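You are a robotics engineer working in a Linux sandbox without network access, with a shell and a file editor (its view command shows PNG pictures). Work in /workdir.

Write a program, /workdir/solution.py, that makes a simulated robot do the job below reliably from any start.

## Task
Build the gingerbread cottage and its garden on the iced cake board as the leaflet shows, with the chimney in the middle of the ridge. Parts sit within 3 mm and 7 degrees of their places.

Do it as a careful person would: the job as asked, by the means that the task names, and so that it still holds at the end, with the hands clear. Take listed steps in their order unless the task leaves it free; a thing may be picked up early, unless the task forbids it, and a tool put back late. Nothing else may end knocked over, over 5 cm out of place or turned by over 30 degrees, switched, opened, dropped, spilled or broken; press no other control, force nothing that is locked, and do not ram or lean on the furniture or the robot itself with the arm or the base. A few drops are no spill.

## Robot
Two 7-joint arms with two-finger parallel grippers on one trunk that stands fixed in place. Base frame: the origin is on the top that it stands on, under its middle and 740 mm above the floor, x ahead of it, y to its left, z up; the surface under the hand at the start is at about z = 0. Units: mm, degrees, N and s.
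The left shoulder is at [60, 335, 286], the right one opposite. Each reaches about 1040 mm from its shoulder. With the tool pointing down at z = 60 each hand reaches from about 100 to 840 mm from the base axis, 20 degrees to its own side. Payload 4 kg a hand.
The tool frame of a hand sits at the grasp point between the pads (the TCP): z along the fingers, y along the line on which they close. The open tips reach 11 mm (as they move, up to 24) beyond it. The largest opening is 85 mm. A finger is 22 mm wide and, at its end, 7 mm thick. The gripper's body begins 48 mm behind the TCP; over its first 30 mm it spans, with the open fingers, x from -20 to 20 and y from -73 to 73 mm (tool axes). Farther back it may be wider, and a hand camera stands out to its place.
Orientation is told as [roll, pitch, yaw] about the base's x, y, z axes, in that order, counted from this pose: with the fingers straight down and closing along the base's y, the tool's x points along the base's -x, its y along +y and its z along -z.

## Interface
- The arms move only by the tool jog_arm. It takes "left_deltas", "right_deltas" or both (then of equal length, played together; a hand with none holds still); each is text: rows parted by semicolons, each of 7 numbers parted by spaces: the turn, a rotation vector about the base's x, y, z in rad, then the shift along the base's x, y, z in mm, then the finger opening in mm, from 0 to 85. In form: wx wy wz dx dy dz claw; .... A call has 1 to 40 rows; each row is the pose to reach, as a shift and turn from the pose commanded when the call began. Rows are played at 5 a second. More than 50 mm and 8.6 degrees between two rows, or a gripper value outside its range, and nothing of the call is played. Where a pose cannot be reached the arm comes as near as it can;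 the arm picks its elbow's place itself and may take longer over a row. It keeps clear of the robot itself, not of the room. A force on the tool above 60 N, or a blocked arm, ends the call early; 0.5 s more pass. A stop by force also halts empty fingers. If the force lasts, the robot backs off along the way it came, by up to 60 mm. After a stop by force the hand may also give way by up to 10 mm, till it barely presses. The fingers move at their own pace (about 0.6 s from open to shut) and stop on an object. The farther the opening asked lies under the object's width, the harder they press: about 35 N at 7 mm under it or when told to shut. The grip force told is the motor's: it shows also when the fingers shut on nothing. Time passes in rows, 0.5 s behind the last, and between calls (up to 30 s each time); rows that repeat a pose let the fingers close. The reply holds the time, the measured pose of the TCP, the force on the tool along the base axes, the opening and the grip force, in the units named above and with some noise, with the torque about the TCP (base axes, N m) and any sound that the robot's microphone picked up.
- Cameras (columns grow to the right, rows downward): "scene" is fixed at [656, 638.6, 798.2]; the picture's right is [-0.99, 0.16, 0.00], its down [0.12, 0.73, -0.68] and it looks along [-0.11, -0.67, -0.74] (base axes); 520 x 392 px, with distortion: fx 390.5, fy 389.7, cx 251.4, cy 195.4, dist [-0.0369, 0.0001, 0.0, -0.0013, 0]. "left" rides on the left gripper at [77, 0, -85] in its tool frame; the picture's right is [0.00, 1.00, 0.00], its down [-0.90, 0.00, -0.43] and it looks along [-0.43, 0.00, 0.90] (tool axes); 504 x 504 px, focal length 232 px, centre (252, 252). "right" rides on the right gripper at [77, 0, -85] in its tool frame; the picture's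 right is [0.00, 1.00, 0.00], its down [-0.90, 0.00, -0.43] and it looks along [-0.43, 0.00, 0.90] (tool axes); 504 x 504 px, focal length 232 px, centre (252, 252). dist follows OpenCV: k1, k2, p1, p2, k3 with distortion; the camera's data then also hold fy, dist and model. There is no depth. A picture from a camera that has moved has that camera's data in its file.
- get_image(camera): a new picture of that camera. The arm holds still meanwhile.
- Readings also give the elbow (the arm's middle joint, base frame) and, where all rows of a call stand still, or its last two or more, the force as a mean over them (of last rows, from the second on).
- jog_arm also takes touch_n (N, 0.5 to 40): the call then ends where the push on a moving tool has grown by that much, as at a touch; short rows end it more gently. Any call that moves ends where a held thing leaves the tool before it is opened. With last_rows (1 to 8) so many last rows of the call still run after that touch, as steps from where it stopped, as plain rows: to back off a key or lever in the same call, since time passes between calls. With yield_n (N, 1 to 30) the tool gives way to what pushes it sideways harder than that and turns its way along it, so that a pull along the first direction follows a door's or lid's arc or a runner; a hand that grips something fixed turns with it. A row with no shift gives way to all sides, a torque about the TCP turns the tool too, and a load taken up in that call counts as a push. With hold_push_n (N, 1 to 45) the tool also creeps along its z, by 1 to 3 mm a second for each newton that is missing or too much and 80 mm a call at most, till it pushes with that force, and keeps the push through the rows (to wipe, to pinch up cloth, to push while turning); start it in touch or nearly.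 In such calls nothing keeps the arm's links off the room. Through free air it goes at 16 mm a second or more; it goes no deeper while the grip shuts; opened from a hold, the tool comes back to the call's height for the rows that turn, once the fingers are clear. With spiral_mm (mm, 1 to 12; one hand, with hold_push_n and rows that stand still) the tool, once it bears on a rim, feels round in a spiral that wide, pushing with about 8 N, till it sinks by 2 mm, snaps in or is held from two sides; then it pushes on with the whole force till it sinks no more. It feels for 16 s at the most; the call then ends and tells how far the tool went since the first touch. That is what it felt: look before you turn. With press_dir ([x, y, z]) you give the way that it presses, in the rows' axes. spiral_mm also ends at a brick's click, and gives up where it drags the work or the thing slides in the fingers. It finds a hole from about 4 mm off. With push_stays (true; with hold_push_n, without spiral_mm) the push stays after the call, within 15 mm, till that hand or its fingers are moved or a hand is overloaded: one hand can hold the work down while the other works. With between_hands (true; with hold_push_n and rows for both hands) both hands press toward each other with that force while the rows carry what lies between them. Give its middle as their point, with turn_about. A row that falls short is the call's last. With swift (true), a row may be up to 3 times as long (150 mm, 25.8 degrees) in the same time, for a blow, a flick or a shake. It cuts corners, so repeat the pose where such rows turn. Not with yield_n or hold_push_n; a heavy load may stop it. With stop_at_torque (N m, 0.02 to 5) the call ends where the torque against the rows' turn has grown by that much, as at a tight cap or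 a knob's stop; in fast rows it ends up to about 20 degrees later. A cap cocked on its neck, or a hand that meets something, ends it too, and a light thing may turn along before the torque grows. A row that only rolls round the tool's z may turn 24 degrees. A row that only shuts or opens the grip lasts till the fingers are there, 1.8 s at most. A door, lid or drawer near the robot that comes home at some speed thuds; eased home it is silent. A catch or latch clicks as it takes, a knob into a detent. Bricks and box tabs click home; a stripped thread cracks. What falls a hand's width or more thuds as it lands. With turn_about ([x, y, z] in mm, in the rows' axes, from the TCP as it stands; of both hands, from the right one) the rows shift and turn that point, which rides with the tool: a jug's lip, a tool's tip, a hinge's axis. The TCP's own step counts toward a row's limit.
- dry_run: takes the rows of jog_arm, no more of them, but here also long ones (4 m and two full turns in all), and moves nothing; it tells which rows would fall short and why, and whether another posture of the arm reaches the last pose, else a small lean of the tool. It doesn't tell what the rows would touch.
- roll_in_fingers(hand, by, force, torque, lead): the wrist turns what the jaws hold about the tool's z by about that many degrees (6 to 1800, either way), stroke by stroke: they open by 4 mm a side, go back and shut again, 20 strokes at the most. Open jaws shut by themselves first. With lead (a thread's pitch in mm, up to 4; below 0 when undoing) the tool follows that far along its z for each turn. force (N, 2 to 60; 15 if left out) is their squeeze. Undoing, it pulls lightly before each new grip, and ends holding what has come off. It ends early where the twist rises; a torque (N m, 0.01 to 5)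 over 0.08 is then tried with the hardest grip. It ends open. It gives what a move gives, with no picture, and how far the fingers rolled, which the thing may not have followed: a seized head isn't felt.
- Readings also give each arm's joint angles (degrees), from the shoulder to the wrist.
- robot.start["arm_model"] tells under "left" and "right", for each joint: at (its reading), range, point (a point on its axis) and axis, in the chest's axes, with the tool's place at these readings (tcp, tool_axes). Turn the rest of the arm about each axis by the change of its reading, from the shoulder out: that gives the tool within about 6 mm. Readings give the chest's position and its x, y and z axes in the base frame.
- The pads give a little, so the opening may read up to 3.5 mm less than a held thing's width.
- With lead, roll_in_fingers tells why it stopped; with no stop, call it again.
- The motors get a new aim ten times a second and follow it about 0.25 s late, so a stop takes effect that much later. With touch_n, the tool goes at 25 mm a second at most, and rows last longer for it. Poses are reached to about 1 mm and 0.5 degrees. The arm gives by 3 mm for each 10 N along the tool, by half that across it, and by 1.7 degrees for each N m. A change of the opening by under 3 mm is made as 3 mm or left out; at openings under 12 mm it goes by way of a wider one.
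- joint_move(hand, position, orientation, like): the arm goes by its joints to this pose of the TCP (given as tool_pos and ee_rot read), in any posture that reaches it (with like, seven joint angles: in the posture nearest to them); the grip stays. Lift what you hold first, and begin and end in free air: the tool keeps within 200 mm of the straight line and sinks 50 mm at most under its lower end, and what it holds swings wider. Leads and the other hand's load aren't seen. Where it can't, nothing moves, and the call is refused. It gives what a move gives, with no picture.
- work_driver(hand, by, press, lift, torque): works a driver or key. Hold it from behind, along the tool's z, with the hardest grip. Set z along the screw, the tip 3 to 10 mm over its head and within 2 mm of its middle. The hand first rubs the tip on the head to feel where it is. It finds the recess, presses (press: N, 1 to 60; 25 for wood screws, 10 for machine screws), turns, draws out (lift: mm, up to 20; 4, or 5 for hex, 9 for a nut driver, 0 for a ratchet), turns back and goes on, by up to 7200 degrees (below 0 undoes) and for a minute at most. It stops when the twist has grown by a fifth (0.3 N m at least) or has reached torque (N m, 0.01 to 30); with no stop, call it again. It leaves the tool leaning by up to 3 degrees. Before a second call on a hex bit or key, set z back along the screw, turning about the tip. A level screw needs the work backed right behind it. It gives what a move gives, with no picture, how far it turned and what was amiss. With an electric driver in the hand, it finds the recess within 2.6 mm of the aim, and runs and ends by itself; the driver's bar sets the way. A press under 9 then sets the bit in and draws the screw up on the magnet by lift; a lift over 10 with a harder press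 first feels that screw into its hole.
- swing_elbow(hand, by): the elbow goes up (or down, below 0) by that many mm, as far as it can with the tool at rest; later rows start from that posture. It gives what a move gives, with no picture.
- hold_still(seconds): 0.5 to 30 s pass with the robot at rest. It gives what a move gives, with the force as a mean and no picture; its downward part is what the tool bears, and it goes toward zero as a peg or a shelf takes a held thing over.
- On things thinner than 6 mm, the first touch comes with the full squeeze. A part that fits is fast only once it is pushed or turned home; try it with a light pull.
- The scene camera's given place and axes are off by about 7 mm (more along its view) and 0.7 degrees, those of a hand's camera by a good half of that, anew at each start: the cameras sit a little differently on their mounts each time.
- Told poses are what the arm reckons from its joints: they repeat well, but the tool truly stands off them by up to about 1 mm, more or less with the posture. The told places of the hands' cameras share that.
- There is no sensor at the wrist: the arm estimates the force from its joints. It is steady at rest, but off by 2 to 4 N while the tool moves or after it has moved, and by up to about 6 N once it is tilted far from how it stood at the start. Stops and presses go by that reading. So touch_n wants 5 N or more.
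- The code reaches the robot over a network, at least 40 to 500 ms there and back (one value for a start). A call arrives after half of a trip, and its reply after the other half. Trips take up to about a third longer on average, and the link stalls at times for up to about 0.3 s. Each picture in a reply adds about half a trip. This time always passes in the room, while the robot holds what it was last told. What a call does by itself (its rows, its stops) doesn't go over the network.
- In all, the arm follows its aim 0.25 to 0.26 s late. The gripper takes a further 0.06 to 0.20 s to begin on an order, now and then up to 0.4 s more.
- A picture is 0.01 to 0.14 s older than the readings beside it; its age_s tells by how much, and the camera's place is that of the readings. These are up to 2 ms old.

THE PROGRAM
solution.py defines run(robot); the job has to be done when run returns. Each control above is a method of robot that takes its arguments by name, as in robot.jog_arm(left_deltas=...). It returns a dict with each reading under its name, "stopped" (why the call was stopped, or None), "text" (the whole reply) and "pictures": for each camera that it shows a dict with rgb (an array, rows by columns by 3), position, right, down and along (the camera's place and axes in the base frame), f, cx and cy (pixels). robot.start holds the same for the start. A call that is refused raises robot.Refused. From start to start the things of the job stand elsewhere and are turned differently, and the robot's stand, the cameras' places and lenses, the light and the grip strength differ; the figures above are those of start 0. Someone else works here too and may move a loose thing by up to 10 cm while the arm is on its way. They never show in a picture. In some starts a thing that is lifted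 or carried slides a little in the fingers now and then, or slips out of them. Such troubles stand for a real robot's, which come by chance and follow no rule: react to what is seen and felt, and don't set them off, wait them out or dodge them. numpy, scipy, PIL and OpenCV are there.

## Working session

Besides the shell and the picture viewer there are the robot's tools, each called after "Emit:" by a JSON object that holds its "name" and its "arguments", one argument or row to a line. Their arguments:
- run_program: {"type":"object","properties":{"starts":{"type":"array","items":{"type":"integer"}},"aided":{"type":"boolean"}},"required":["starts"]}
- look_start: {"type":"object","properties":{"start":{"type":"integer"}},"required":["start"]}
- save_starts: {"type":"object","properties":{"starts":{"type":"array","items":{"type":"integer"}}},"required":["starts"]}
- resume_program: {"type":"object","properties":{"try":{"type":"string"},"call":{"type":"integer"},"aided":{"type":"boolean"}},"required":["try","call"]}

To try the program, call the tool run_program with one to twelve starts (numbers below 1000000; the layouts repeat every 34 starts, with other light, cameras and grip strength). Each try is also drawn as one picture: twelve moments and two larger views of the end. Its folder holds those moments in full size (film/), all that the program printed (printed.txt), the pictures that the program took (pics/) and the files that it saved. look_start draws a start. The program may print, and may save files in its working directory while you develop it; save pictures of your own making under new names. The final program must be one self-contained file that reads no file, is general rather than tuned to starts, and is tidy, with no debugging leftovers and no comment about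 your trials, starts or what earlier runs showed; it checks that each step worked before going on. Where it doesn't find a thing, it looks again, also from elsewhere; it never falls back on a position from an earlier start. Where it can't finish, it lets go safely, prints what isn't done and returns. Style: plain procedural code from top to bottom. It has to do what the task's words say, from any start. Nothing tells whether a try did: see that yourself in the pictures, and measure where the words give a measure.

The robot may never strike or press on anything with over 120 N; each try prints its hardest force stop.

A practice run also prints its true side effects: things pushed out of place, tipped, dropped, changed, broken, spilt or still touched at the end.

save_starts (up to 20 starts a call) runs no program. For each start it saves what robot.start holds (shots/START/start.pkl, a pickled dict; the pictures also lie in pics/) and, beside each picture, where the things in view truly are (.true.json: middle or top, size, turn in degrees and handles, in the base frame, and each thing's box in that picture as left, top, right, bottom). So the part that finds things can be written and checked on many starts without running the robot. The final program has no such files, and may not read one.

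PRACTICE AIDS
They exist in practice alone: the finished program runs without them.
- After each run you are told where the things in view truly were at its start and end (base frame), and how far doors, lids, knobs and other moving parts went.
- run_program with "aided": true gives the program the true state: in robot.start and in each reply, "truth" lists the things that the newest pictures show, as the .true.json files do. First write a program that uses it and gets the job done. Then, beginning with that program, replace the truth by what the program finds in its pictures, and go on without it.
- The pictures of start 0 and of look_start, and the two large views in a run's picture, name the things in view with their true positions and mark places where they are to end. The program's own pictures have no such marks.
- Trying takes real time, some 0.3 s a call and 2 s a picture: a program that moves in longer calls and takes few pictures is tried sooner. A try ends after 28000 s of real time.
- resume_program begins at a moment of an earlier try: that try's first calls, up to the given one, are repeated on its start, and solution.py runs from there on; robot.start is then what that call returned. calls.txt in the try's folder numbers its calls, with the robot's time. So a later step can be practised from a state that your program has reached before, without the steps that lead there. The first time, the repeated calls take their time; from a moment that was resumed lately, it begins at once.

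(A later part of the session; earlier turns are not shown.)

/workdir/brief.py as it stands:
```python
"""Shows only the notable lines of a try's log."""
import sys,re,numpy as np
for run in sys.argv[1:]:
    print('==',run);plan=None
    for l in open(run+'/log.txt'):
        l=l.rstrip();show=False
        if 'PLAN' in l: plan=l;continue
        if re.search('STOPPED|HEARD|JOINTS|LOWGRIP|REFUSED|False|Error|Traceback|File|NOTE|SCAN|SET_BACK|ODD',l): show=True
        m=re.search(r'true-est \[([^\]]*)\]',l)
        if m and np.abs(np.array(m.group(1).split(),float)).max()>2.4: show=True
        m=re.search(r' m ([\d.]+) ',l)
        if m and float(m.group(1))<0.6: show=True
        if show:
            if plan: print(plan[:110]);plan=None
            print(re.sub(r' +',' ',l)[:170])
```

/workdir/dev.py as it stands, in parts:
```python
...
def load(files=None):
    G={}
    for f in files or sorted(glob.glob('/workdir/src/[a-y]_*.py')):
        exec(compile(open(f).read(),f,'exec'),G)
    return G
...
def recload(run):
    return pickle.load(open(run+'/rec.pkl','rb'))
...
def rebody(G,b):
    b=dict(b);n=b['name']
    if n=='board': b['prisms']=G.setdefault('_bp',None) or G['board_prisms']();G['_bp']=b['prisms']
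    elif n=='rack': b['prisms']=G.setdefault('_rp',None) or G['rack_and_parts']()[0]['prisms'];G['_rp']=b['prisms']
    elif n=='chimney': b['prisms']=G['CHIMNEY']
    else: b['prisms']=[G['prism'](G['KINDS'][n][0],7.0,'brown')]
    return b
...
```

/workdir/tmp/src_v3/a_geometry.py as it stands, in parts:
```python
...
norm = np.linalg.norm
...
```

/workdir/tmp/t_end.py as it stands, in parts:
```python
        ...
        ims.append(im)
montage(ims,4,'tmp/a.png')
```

```bash
cd /workdir && python3 brief.py runs/018_start{27,28,32,33} | cut -c1-150 | grep -v "SCAN.*gain [23]\." | head -60; echo; grep -n -A22 "^177 " runs/018_start21/log.txt | cut -c1-170 | tail -28; grep "stands" runs/018_start23/log.txt | sed -n 8,9p
```

```text
== runs/018_start27
7 fit 0 v 1 board m 0.16 [-3.32 2.37 -1.49 -0.25 -0.41 0.37]
137 PLAN roof slab ('right', 'board', 'tilt 0 w 7.0 cost 11') t 292.7 real 302
193 PLAN lower tree half ('left', 'board', 'tilt 0 w 7.0 cost 2') t 416.4 real 447
213 PLAN upper tree half ('left', 'board', 'tilt 0 w 7.0 cost 17') t 457.9 real 509
227 fit 124 v 64 upper tree half m 0.95 [-0.11 -0.07 -0.03 -0.06 -0.05 0. ] true-est [-2.5 1.4 0.4] yaw -0 tilt 0
227 watch True slid [ 0.67 -0.25 0.1 0.1 -0.17 0.04] off [ 0.65 -0.57 25. 0.11 -0.44 -0.1 ] aside 0.0 true-est [-2.5 1.4 0.4] yaw -0 tilt 0 F 4.1
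291 PLAN cat ('right', 'board', 'tilt 0 w 26 cost 1') t 613.4 real 710
307 fit 162 v 85 cat m 0.30 [-0.29 0.06 -0.24 -0.78 0.01 0.06] true-est [ 0.1 0.9 -0.5] yaw 1 tilt 0
307 watch False slid [ 0.06 0.43 0.42 -0.02 0.02 -0.02] off [ 0.51 -0.1 0.68 0. -0.06 0.13] aside -0.0 true-est [-0.2 1.2 -0.2] yaw 0 tilt 0 F 2.8
== runs/018_start28
7 fit 0 v 1 board m 0.13 [-2.04 -2.85 0.11 0.51 0.05 -1.12]
111 PLAN roof slab ('left', 'board', 'tilt 0 w 7.0 cost 2') t 255.0 real 259
124 fit 61 v 36 door gable m 0.21 [ 0.09 -0.29 -0.03 0.19 -0.01 0.4 ] true-est [-0. -0.1 0.8] yaw 0 tilt 0
127 fit 66 v 37 door gable m 0.15 [-0. -0.24 -0.02 0.13 -0.02 0.22] true-est [-0.2 -0.1 0.8] yaw 0 tilt 0
129 fit 70 v 38 door gable m 0.16 [ 0.07 -0.24 -0.03 0.14 -0.02 0.29] true-est [-0.1 0.2 0.7] yaw 0 tilt 0
135 PLAN roof slab ('right', 'board', 'tilt 12 w 7.0 cost 16') t 298.2 real 315
147 fit 80 v 42 window gable m 0.42 [-0.18 -0.08 0. 0.08 -0.02 -0.19] true-est [0.6 1.2 1.2] yaw 1 tilt 0
150 fit 84 v 43 window gable m 0.51 [-0.36 0.14 -0.02 -0.01 -0.01 0.01] true-est [1. 0.9 1.1] yaw 1 tilt 0
162 fit 91 v 46 board m 0.00 [-0. 0. 0. -0. -0. 0.]
162 fit 92 v 46 board m 0.00 [-0.86 -0.47 0. 0. -0. 0.05]
164 fit 95 v 47 rack m 0.00 [ 0. 0. 0. -0. 0. 0.]
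164 fit 96 v 47 rack m 0.02 [ 0.75 1.79 -0.06 -0.06 0.02 -0.22]
164 PLAN chimney ('left', 'rack', 'tilt 90 w 24 cost 45') t 368.8 real 402
166 fit 98 v 48 rack m 0.00 [ 0. 0. 0. 0. 0. -0.]
166 fit 99 v 48 rack m 0.02 [ 2.8 3.12 -0.08 -0.03 0.05 -0.08]
218 PLAN upper tree half ('left', 'board', 'tilt 0 w 7.0 cost 16') t 476.9 real 540
240 fit 134 v 68 upper tree half m 0.58 [-0.98 -0.16 -0.19 -0.71 0.12 0.1 ] true-est [ 0.3 0.1 -0.2] yaw 1 tilt 0
278 PLAN short sunflower ('right', 'board', 'tilt 0 w 7.0 cost 2') t 594.6 real 691
== runs/018_start32
3 JOINTS right [119.1, -32.4, 73.1, 103.8, 30.9, 87.0, 129.4]
115 PLAN roof slab ('left', 'board', 'tilt 0 w 7.0 cost 2') t 246.9 real 247
137 PLAN roof slab ('right', 'board', 'tilt 0 w 7.0 cost 11') t 290.2 real 296
148 SCAN roof slab gain 6.5 [-1. 3. -0.]
281 PLAN cat ('right', 'board', 'tilt 0 w 26 cost 1') t 570.2 real 656
294 fit 160 v 83 cat m 0.55 [-0.6 -0.05 -0.52 -0.03 0.07 -0.03] true-est [-0.9 1.7 -0.6] yaw 0 tilt 0
297 fit 162 v 84 cat m 0.37 [-0.1 0.2 -0.14 -0.13 0.06 -0.03] true-est [-0.3 1.4 -0. ] yaw -0 tilt 0
297 watch False slid [ 0.02 0.54 0.52 -0.07 0.03 0.03] off [-0.2 0.18 0.96 0.16 0.08 0.19] aside 0.0 true-est [-0.5 1.5 0.1] yaw -0 tilt 0 F 3.5
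== runs/018_start33
7 fit 0 v 1 board m 0.11 [ 2.93 -5.2 -3.04 0.55 0.11 -0.8 ]
21 fit 6 v 6 board m 0.36 [-6.95 2.77 4.35 0.01 -0.2 -0.05]
27 fit 9 v 8 board m 0.24 [ 4.28 -4.07 -2.11 1.19 2. 0.47]
114 PLAN roof slab ('left', 'board', 'tilt 0 w 7.0 cost 3') t 258.5 real 252
128 fit 65 v 37 door gable m 0.56 [-0.04 -0.1 -0.02 1.69 -0.04 0.91] true-est [-2.1 0.8 3.8] yaw -1 tilt 3
130 fit 69 v 38 door gable m 0.44 [-0.07 0.32 0. 0.95 -0.02 1.11] true-est [-6.8 0.9 8.7] yaw -2 tilt 8
130 fit 70 v 38 window gable m 0.07 [ 0.04 0.33 0.04 -0.26 -0.01 0.33] true-est [-1. -1.4 3.6] yaw 0 tilt 3
131 LOWER False
141 STOPPED jog_arm stopped in row 5 (left hand): the force on the tool changed by as much as was asked; the commanded pose now lies on the row's line
143 LOWER False
148 SET_BACK None
148 PUT False
148 PLAN roof slab ('left', 'board', 'tilt 0 w 7.0 cost 3') t 325.9 real 342
170 PLAN roof slab ('right', 'board', 'tilt 0 w 7.0 cost 11') t 368.8 real 403
184 fit 112 v 53 door gable m 0.34 [-0. 0.06 -0.02 -0.06 -0. -0.18] true-est [ 0.7 -0. 0.3] yaw 0 tilt 0
186 fit 116 v 54 door gable m 0.31 [ 0.01 0.02 -0. -0.04 -0.01 -0.11] true-est [ 0.9 -0.2 0.4] yaw 0 tilt 0
192 SCAN roof slab gain 10.1 [-0. -1. -0.]
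292 PLAN short sunflower ('right', 'board', 'tilt 0 w 7.0 cost 2') t 603.7 real 704

199:177   fit 100 v 52 board m 0.89 [-0.08 -0.23 -0.42  0.49 -0.16  0.01] 
200:177   fit 101 v 52 roof slab m 0.96 [ 0.76  1.03 -0.84  0.07  0.57  0.02] true-est [-0.5 -0.9  0.5] yaw 0 tilt 45
201:177   SCAN roof slab gain 2.7 [ 0. -1. -0.]
202:177   stands True [ 1.2   0.98 -0.84  0.07  0.57  0.02] true-est [-0.5 -0.9  0.5] yaw 0 tilt 45
203:177  INSPECT True
204-179   swing right like [-70.  26. -67.  95.  24.  76.  89.] got [ 2.  2.  3. -2.  1.  0.  1.] 
205-181   fit 102 v 53 board m 1.00 [-0.57 -0.6  -0.02 -0.    0.   -0.12] 
206-181   fit 103 v 53 rack m 0.86 [ 0.89 -0.67 -0.22 -0.05  0.13  0.32] 
207-181   fit 104 v 53 chimney m 0.58 [ 1.45  0.45 -0.14 -0.01 -0.01 -1.23] true-est [ -10.3 -466.9  113.8] yaw 57 tilt 0
208-181   fit 105 v 53 chimney m 0.83 [ 0.23 -0.14 -0.03 -0.08  0.1  -2.94] true-est [ 0.2 -0.1  0. ] yaw -2 tilt 0
209-181   spot yes [670.17 320.8   28.97] true-est [-0.2  0.1  0. ] yaw -2 tilt 0
210-183   fit 106 v 54 rack m 0.96 [-0.19 -0.2  -0.21 -0.09  0.04 -0.08] 
211-183   fit 107 v 54 chimney m 0.89 [ 0.24  0.21 -0.43 -0.15  0.01 -5.03] true-est [ 0.3 -0.3  0.4] yaw 0 tilt 0
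212-183   spot yes [670.12 320.59  28.57] true-est [-0.3  0.3  0.4] yaw 0 tilt 0
213-183 PLAN chimney ('left', 'board', 'tilt 0 w 24 cost 2') t 425.5 real 478
214-185   fit 108 v 55 rack m 0.96 [-0.16  0.1  -0.16 -0.07  0.02 -0.04] 
215-185   fit 109 v 55 chimney m 0.86 [ 0.31  0.2  -0.41 -0.12 -0.02 -4.87] true-est [ 0.3 -0.2  0.4] yaw -0 tilt 0
216-185   spot yes [670.17 320.64  28.59] true-est [-0.3  0.2  0.4] yaw -0 tilt 0
217-194   squeeze True 22.8 23.7 2.5
218-196  TAKE True
219-198   fit 110 v 57 board m 0.88 [ 0.4  -0.91 -0.05  0.27 -0.03  0.37] 
220-198   fit 111 v 57 chimney m 0.96 [-0.06  0.09  0.61  0.35  0.08 -0.01] true-est [ 0.  -0.2  1. ] yaw -0 tilt 0
221-198   watch True slid [-0.02  0.1  -0.61  0.35 -0.08  0.01] off [-0.12 -1.16 17.4   0.62 -0.11 -0.71] aside 0.0 true-est [ 0.  -0.2  1. ] yaw -0 tilt 0 F 2.6
222-198  HOVER True
223-201   fit 112 v 58 board m 0.89 [ 0.09  0.37  0.08  0.32 -0.09  0.01] 
224-201   fit 113 v 58 chimney m 0.97 [-0.12  0.06  0.28  0.35  0.11  0.06] true-est [-0.2 -0.2  1.5] yaw -0 tilt 0
225-201   watch True slid [-0.08  0.23 -0.88  0.69 -0.19 -0.05] off [ 0.05  0.23 -0.24  0.58 -0.14  0.1 ] aside 0.0 true-est [-0.2 -0.2  1.5] yaw -0 tilt 0 F 3.0
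201   stands True [-0.51 -0.51  0.04  0.77 -0.13  0.36] true-est [-0.6  0.1 -0.8] yaw -0 tilt 0
221   stands True [-0.39  0.28 -0.09  0.8  -0.29 -0.31] true-est [ 0.2 -0.1  0.4] yaw 1 tilt 0
```

```bash
cd /workdir && sed -n 1,200p runs/018_start21/log.txt | grep -E "^(2[9]|[3-7][0-9]) " | cut -c1-190
```

```text
29   SEARCH [381. -84.] 0
29   fit 9 v 9 rack m 0.86 [-4.05  2.6   0.06 -0.04  0.08 -0.73] 
29 PLAN wall ('left', 'board', 'tilt 0 w 7.0 cost 2') t 100.7 real 79
31   fit 10 v 10 rack m 0.90 [ 0.11 -0.34 -0.23 -0.1  -0.07  0.02] 
31   fit 11 v 10 wall m 0.93 [ 0.01  0.38 -0.09  0.52  0.09  0.03] true-est [ 1.3 -0.   0.6] yaw -0 tilt 0
36   squeeze True 6.45 6.7 3.0
37   fit 12 v 11 rack m 0.90 [-0.11  0.13 -0.12 -0.11  0.08  0.05] 
38  TAKE True
40   fit 13 v 12 board m 0.93 [-0.24  0.2  -0.45  0.14 -0.07  0.17] 
40   fit 14 v 12 wall m 0.86 [ 0.06  0.51  0.08  0.77 -0.15 -0.12] true-est [-0.2 -0.6  1.2] yaw -0 tilt 1
40   watch True slid [ 0.07 -0.16 -0.07 -0.77 -0.15  0.12] off [ 1.11 -1.31 16.21 -0.89 -0.23  0.13] aside 0.0 true-est [-0.2 -0.6  1.2] yaw -0 tilt 1 F 2.6
40  HOVER True
43   fit 15 v 13 board m 0.92 [ 0.02 -0.09 -0.51  0.1  -0.05 -0.  ] 
43   fit 16 v 13 wall m 0.75 [-0.16  0.07  0.06  0.24  0.03  0.09] true-est [-0.1 -1.   1.5] yaw 0 tilt 3
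43   SCAN wall gain 15.4 [-1. -1.  3.]
43   fit 17 v 13 wall m 0.86 [ 0.3  -0.1  -0.3   0.05  0.62  0.09] true-est [ 0.5 -0.9  0.3] yaw 0 tilt 3
43   watch True slid [-2.21 -0.43  1.24 -1.06  3.5  -0.03] off [-1.52  0.37  3.3  -0.11  3.53 -0.48] aside -0.0 true-est [ 0.5 -0.9  0.3] yaw 0 tilt 3 F 3.1
44  LOWER False
46   fit 18 v 14 board m 0.93 [ 0.08 -0.13 -0.49  0.13 -0.07 -0.01] 
46   fit 19 v 14 wall m 0.96 [-0.43  0.06  0.19 -0.4  -0.18 -0.22] true-est [ 0.5 -0.8  1. ] yaw -0 tilt 1
46   watch True slid [-1.64 -0.02  1.01 -0.65  3.32  0.17] off [-0.4   0.64 14.49  0.51 -0.21  0.25] aside 0.0 true-est [ 0.5 -0.8  1. ] yaw -0 tilt 1 F 3.0
46  HOVER True
48   fit 20 v 15 rack m 0.90 [-0.22  0.18 -0.1  -0.17  0.09 -0.06] 
48   fit 21 v 15 wall m 0.80 [ 0.13  0.1  -0.04  0.08  0.11  0.05] true-est [0.3 0.1 0.5] yaw -1 tilt 1
48   watch True slid [-1.86  0.01  1.06 -0.73  3.43  0.12] off [-0.61 -0.3  17.59 -0.2   0.35  0.24] aside 0.0 true-est [0.3 0.1 0.5] yaw -1 tilt 1 F 2.8
48  HOVER True
51   fit 22 v 16 rack m 0.92 [ 0.    0.1  -0.26 -0.1   0.08  0.02] 
51   fit 23 v 16 wall m 0.78 [-0.32 -0.07 -0.15 -0.51  0.04 -0.15] true-est [ 0.3 -0.5  0.3] yaw -0 tilt 1
51   watch True slid [-1.57  0.38  1.2  -0.21  3.46  0.25] off [ 0.66  0.46  0.63  0.61 -0.2  -0.09] aside 0.0 true-est [ 0.3 -0.5  0.3] yaw -0 tilt 1 F 2.6
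51  LOWER True
53  SET_BACK None
53  PUT False
53 PLAN wall ('left', 'board', 'tilt 0 w 7.0 cost 2') t 145.8 real 143
55   fit 24 v 17 rack m 0.90 [ 0.29 -0.14  0.   -0.11 -0.19 -0.02] 
55   fit 25 v 17 wall m 0.94 [ 0.35  0.55 -0.08  0.4  -0.03 -0.13] true-est [0.7 0.5 0.2] yaw -0 tilt 0
58   squeeze True 6.5 7.0 3.1
59   fit 26 v 18 rack m 0.85 [-0.01  0.1  -0.14 -0.12  0.07  0.02] 
60  TAKE True
62   fit 27 v 19 board m 0.94 [ 0.04  0.18 -0.39  0.17 -0.06  0.03] 
62   fit 28 v 19 wall m 0.94 [-0.13  0.46 -0.05  0.6  -0.13 -0.05] true-est [ 0.4 -0.3  1.3] yaw -0 tilt 1
62   watch True slid [ 0.25 -0.06  0.06 -0.6  -0.13  0.06] off [ 0.54 -0.42 15.99 -0.66 -0.3  -0.22] aside 0.0 true-est [ 0.4 -0.3  1.3] yaw -0 tilt 1 F 3.5
62  HOVER True
65   fit 29 v 20 board m 0.92 [-0.16 -0.11 -0.54  0.13 -0.02 -0.02] 
65   fit 30 v 20 wall m 0.83 [ 0.11  0.07 -0.06 -0.16 -0.    0.05] true-est [ 0.9 -0.8  1.4] yaw -0 tilt 0
65   watch True slid [ 0.13  0.15  0.11 -0.44 -0.13  0.01] off [-0.    0.38  0.07  0.12 -0.03  0.23] aside -0.0 true-est [ 0.9 -0.8  1.4] yaw -0 tilt 0 F 3.1
65  LOWER True
67  PUT True
69   fit 31 v 21 board m 0.89 [ 0.2   0.29 -0.53  0.15 -0.42  0.07] 
69   fit 32 v 21 wall m 0.94 [ 0.07  0.33 -0.18  0.32  0.03 -0.03] true-est [ 0.5 -0.7  0.9] yaw -0 tilt 0
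69   stands True [ 0.08  0.17 -0.18  0.32  0.03 -0.03] true-est [ 0.5 -0.7  0.9] yaw -0 tilt 0
69  INSPECT True
69 PLAN wall ('right', 'board', 'tilt 0 w 7.0 cost 5') t 176.0 real 180
71   swing left like [-70.  26. -67.  95.  24.  76.  89.] got [ 3.  1.  4. -2.  0. -0.  1.] 
73   fit 33 v 22 rack m 0.88 [-1.23  1.2  -0.72 -0.03  0.16 -0.38] 
73   fit 34 v 22 wall m 0.93 [-0.07  0.31 -0.03  0.26  0.07 -0.02] true-est [ 0.6 -0.9  1. ] yaw 0 tilt 0
78   squeeze True 6.45 7.0 3.1
79   fit 35 v 23 rack m 0.91 [ 0.3  -0.16 -0.49  0.08  0.13 -0.05] 
```

```bash
cd /workdir && ls runs/018_start28 runs/018_start28/film | head -40; ls runs/018_start28/pics | tail -5; python3 -c "
from PIL import Image
print(Image.open('runs/018_start28/film.png').size)"
```

```text
runs/018_start28:
calls.txt
film
film.png
log.txt
pics
printed.txt
rec.pkl
solution.py

runs/018_start28/film:
00_0s.png
01_20s.png
02_62s.png
03_94s.png
04_140s.png
05_183s.png
06_261s.png
07_325s.png
08_455s.png
09_563s.png
10_734s.png
11_766s.png
407_scene.png
408_left.json
408_left.png
409_right.json
409_right.png
(1280, 1000)
```

View /workdir/runs/018_start28/film.png

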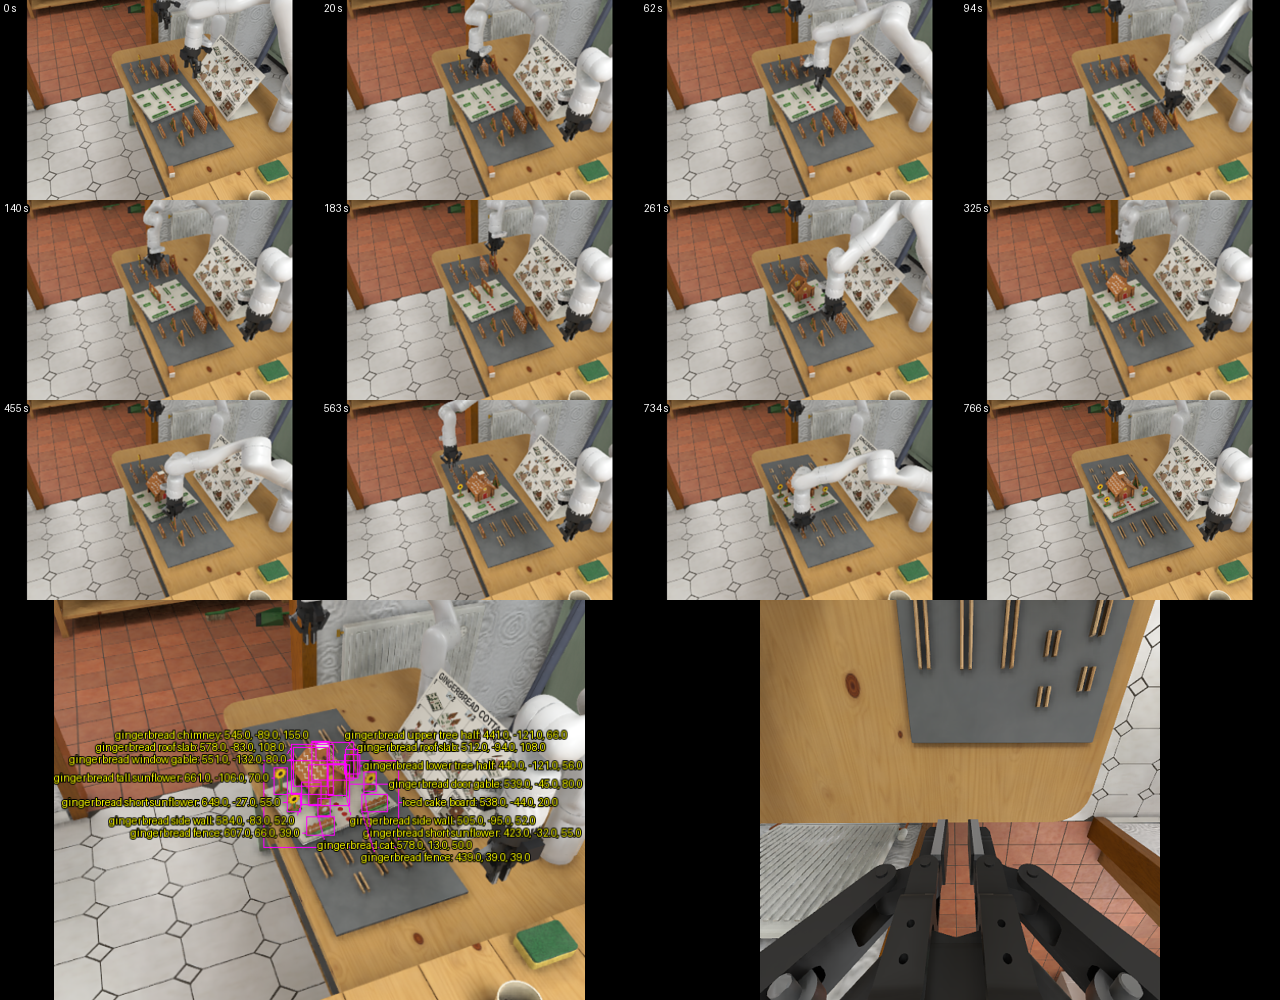

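```bash
cd /workdir && cat > tmp/t_faces.py <<'E'
import sys,pickle,numpy as np,cv2
sys.path.insert(0,'/workdir')
from dev import *
G=load()
tiles=[]
for run in ('runs/018_start28','runs/018_start15'):
    R=recload(run);row=[]
    for kind in ('door gable','window gable','wall','cat','fence','short sunflower'):
        # best view of each face
        for side in (1,-1):
            best=None
            for i,V in enumerate(R['views']):
                if V['cam']=='scene': continue
                v=V['view']
                b=[b for b in V['bodies'] if b['name']==kind][0]
                if b['on'] not in ('rack','board'): continue
                h=G['dots_of']([rebody(G,dict(b,pose=np.eye(4)))])[:,2].max()
                c=G['apply'](b['pose'],(0,0,h/2));e=v['pose'][:3,3]-c;d=np.linalg.norm(e)
                p,dep=G['project'](v,c)
                if dep<30 or not (40<p[0]<464 and 30<p[1]<300): continue
                B=[rebody(G,o) for o in V['bodies'] if o['on'] not in ('lost',)] if 0 else [rebody(G,o) for o in V['bodies']]
                own=G['cast'](B,v['pose'][:3,3],G['rays'](v,[p]))[1][0]
                if own<0 or V['bodies'][own] is not b: continue
                s=side*(e@b['pose'][:3,1])/d**2
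                if best is None or s>best[0]: best=(s,i,p,232*max(h,60)*0.8/dep)
            _,i,p,r=best;r=int(r)
            t=cv2.getRectSubPix(R['views'][i]['view']['rgb'],(2*r,2*r),tuple(map(float,p)))
            t=cv2.resize(t,(200,200),interpolation=cv2.INTER_CUBIC);cv2.putText(t,f'{kind[:8]} {side}',(3,14),0,.5,(255,255,0),1);row.append(t)
    tiles+= [np.hstack(row[:6]),np.hstack(row[6:])]
cv2.imwrite('tmp/a.png',np.vstack(tiles)[...,::-1])
E
python3 tmp/t_faces.py
```

```text
(no output)
```

View /workdir/tmp/a.png

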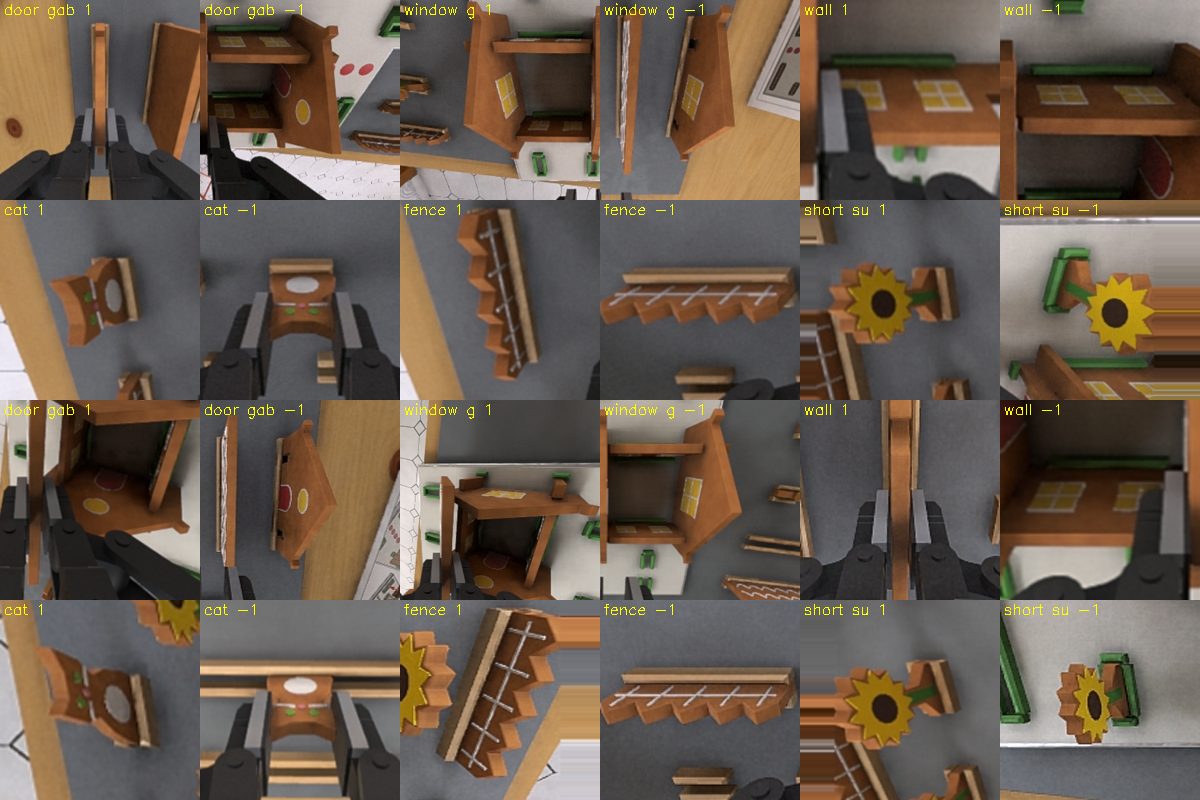

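```bash
cd /workdir && cat > tmp/t_faces2.py <<'E'
import sys,pickle,numpy as np,cv2,glob
sys.path.insert(0,'/workdir')
from dev import *
G=load()
rows=[]
for run in sys.argv[1:]:
    R=recload(run);row=[]
    for on in ('rack','board'):
      for n in (0,1):
        for side in ((1,-1) if on=='rack' else (0,)):
            best=None
            for i,V in enumerate(R['views']):
                if V['cam']=='scene' or i<9: continue
                v=V['view']
                b=[b for b in V['bodies'] if b['name']=='roof slab'][n]
                if b['on']!=on: continue
                c=G['apply'](b['pose'],(0,0,50));e=v['pose'][:3,3]-c;d=np.linalg.norm(e)
                p,dep=G['project'](v,c)
                if dep<30 or not (20<p[0]<484 and 20<p[1]<330): continue
                B=[rebody(G,o) for o in V['bodies']]
                own=G['cast'](B,v['pose'][:3,3],G['rays'](v,[p]))[1][0]
                if own<0 or V['bodies'][own] is not b: continue
                s=(e@b['pose'][:3,1])/d**2;s=s*side if side else abs(s)
                if s>0 and(best is None or s>best[0]): best=(s,i,p,232*70/dep)
            if best:
                _,i,p,r=best;r=int(r)
                t=cv2.getRectSubPix(R['views'][i]['view']['rgb'],(2*r,2*r),tuple(map(float,p)))
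                t=cv2.resize(t,(110,110),interpolation=cv2.INTER_AREA)
            else: t=np.zeros((110,110,3),np.uint8)
            cv2.putText(t,f'{run[14:]} {on[0]}{n} {side}',(3,12),0,.4,(255,255,0),1);row.append(t)
    rows.append(np.hstack(row))
if len(rows)%2: rows.append(rows[0]*0)
h=len(rows)//2
cv2.imwrite('tmp/a.png',np.hstack([np.vstack(rows[:h]),np.vstack(rows[h:])])[...,::-1])
E
python3 tmp/t_faces2.py runs/018_start* runs/017_start{1,8,9,17,20,29}
```

```text
(no output)
```

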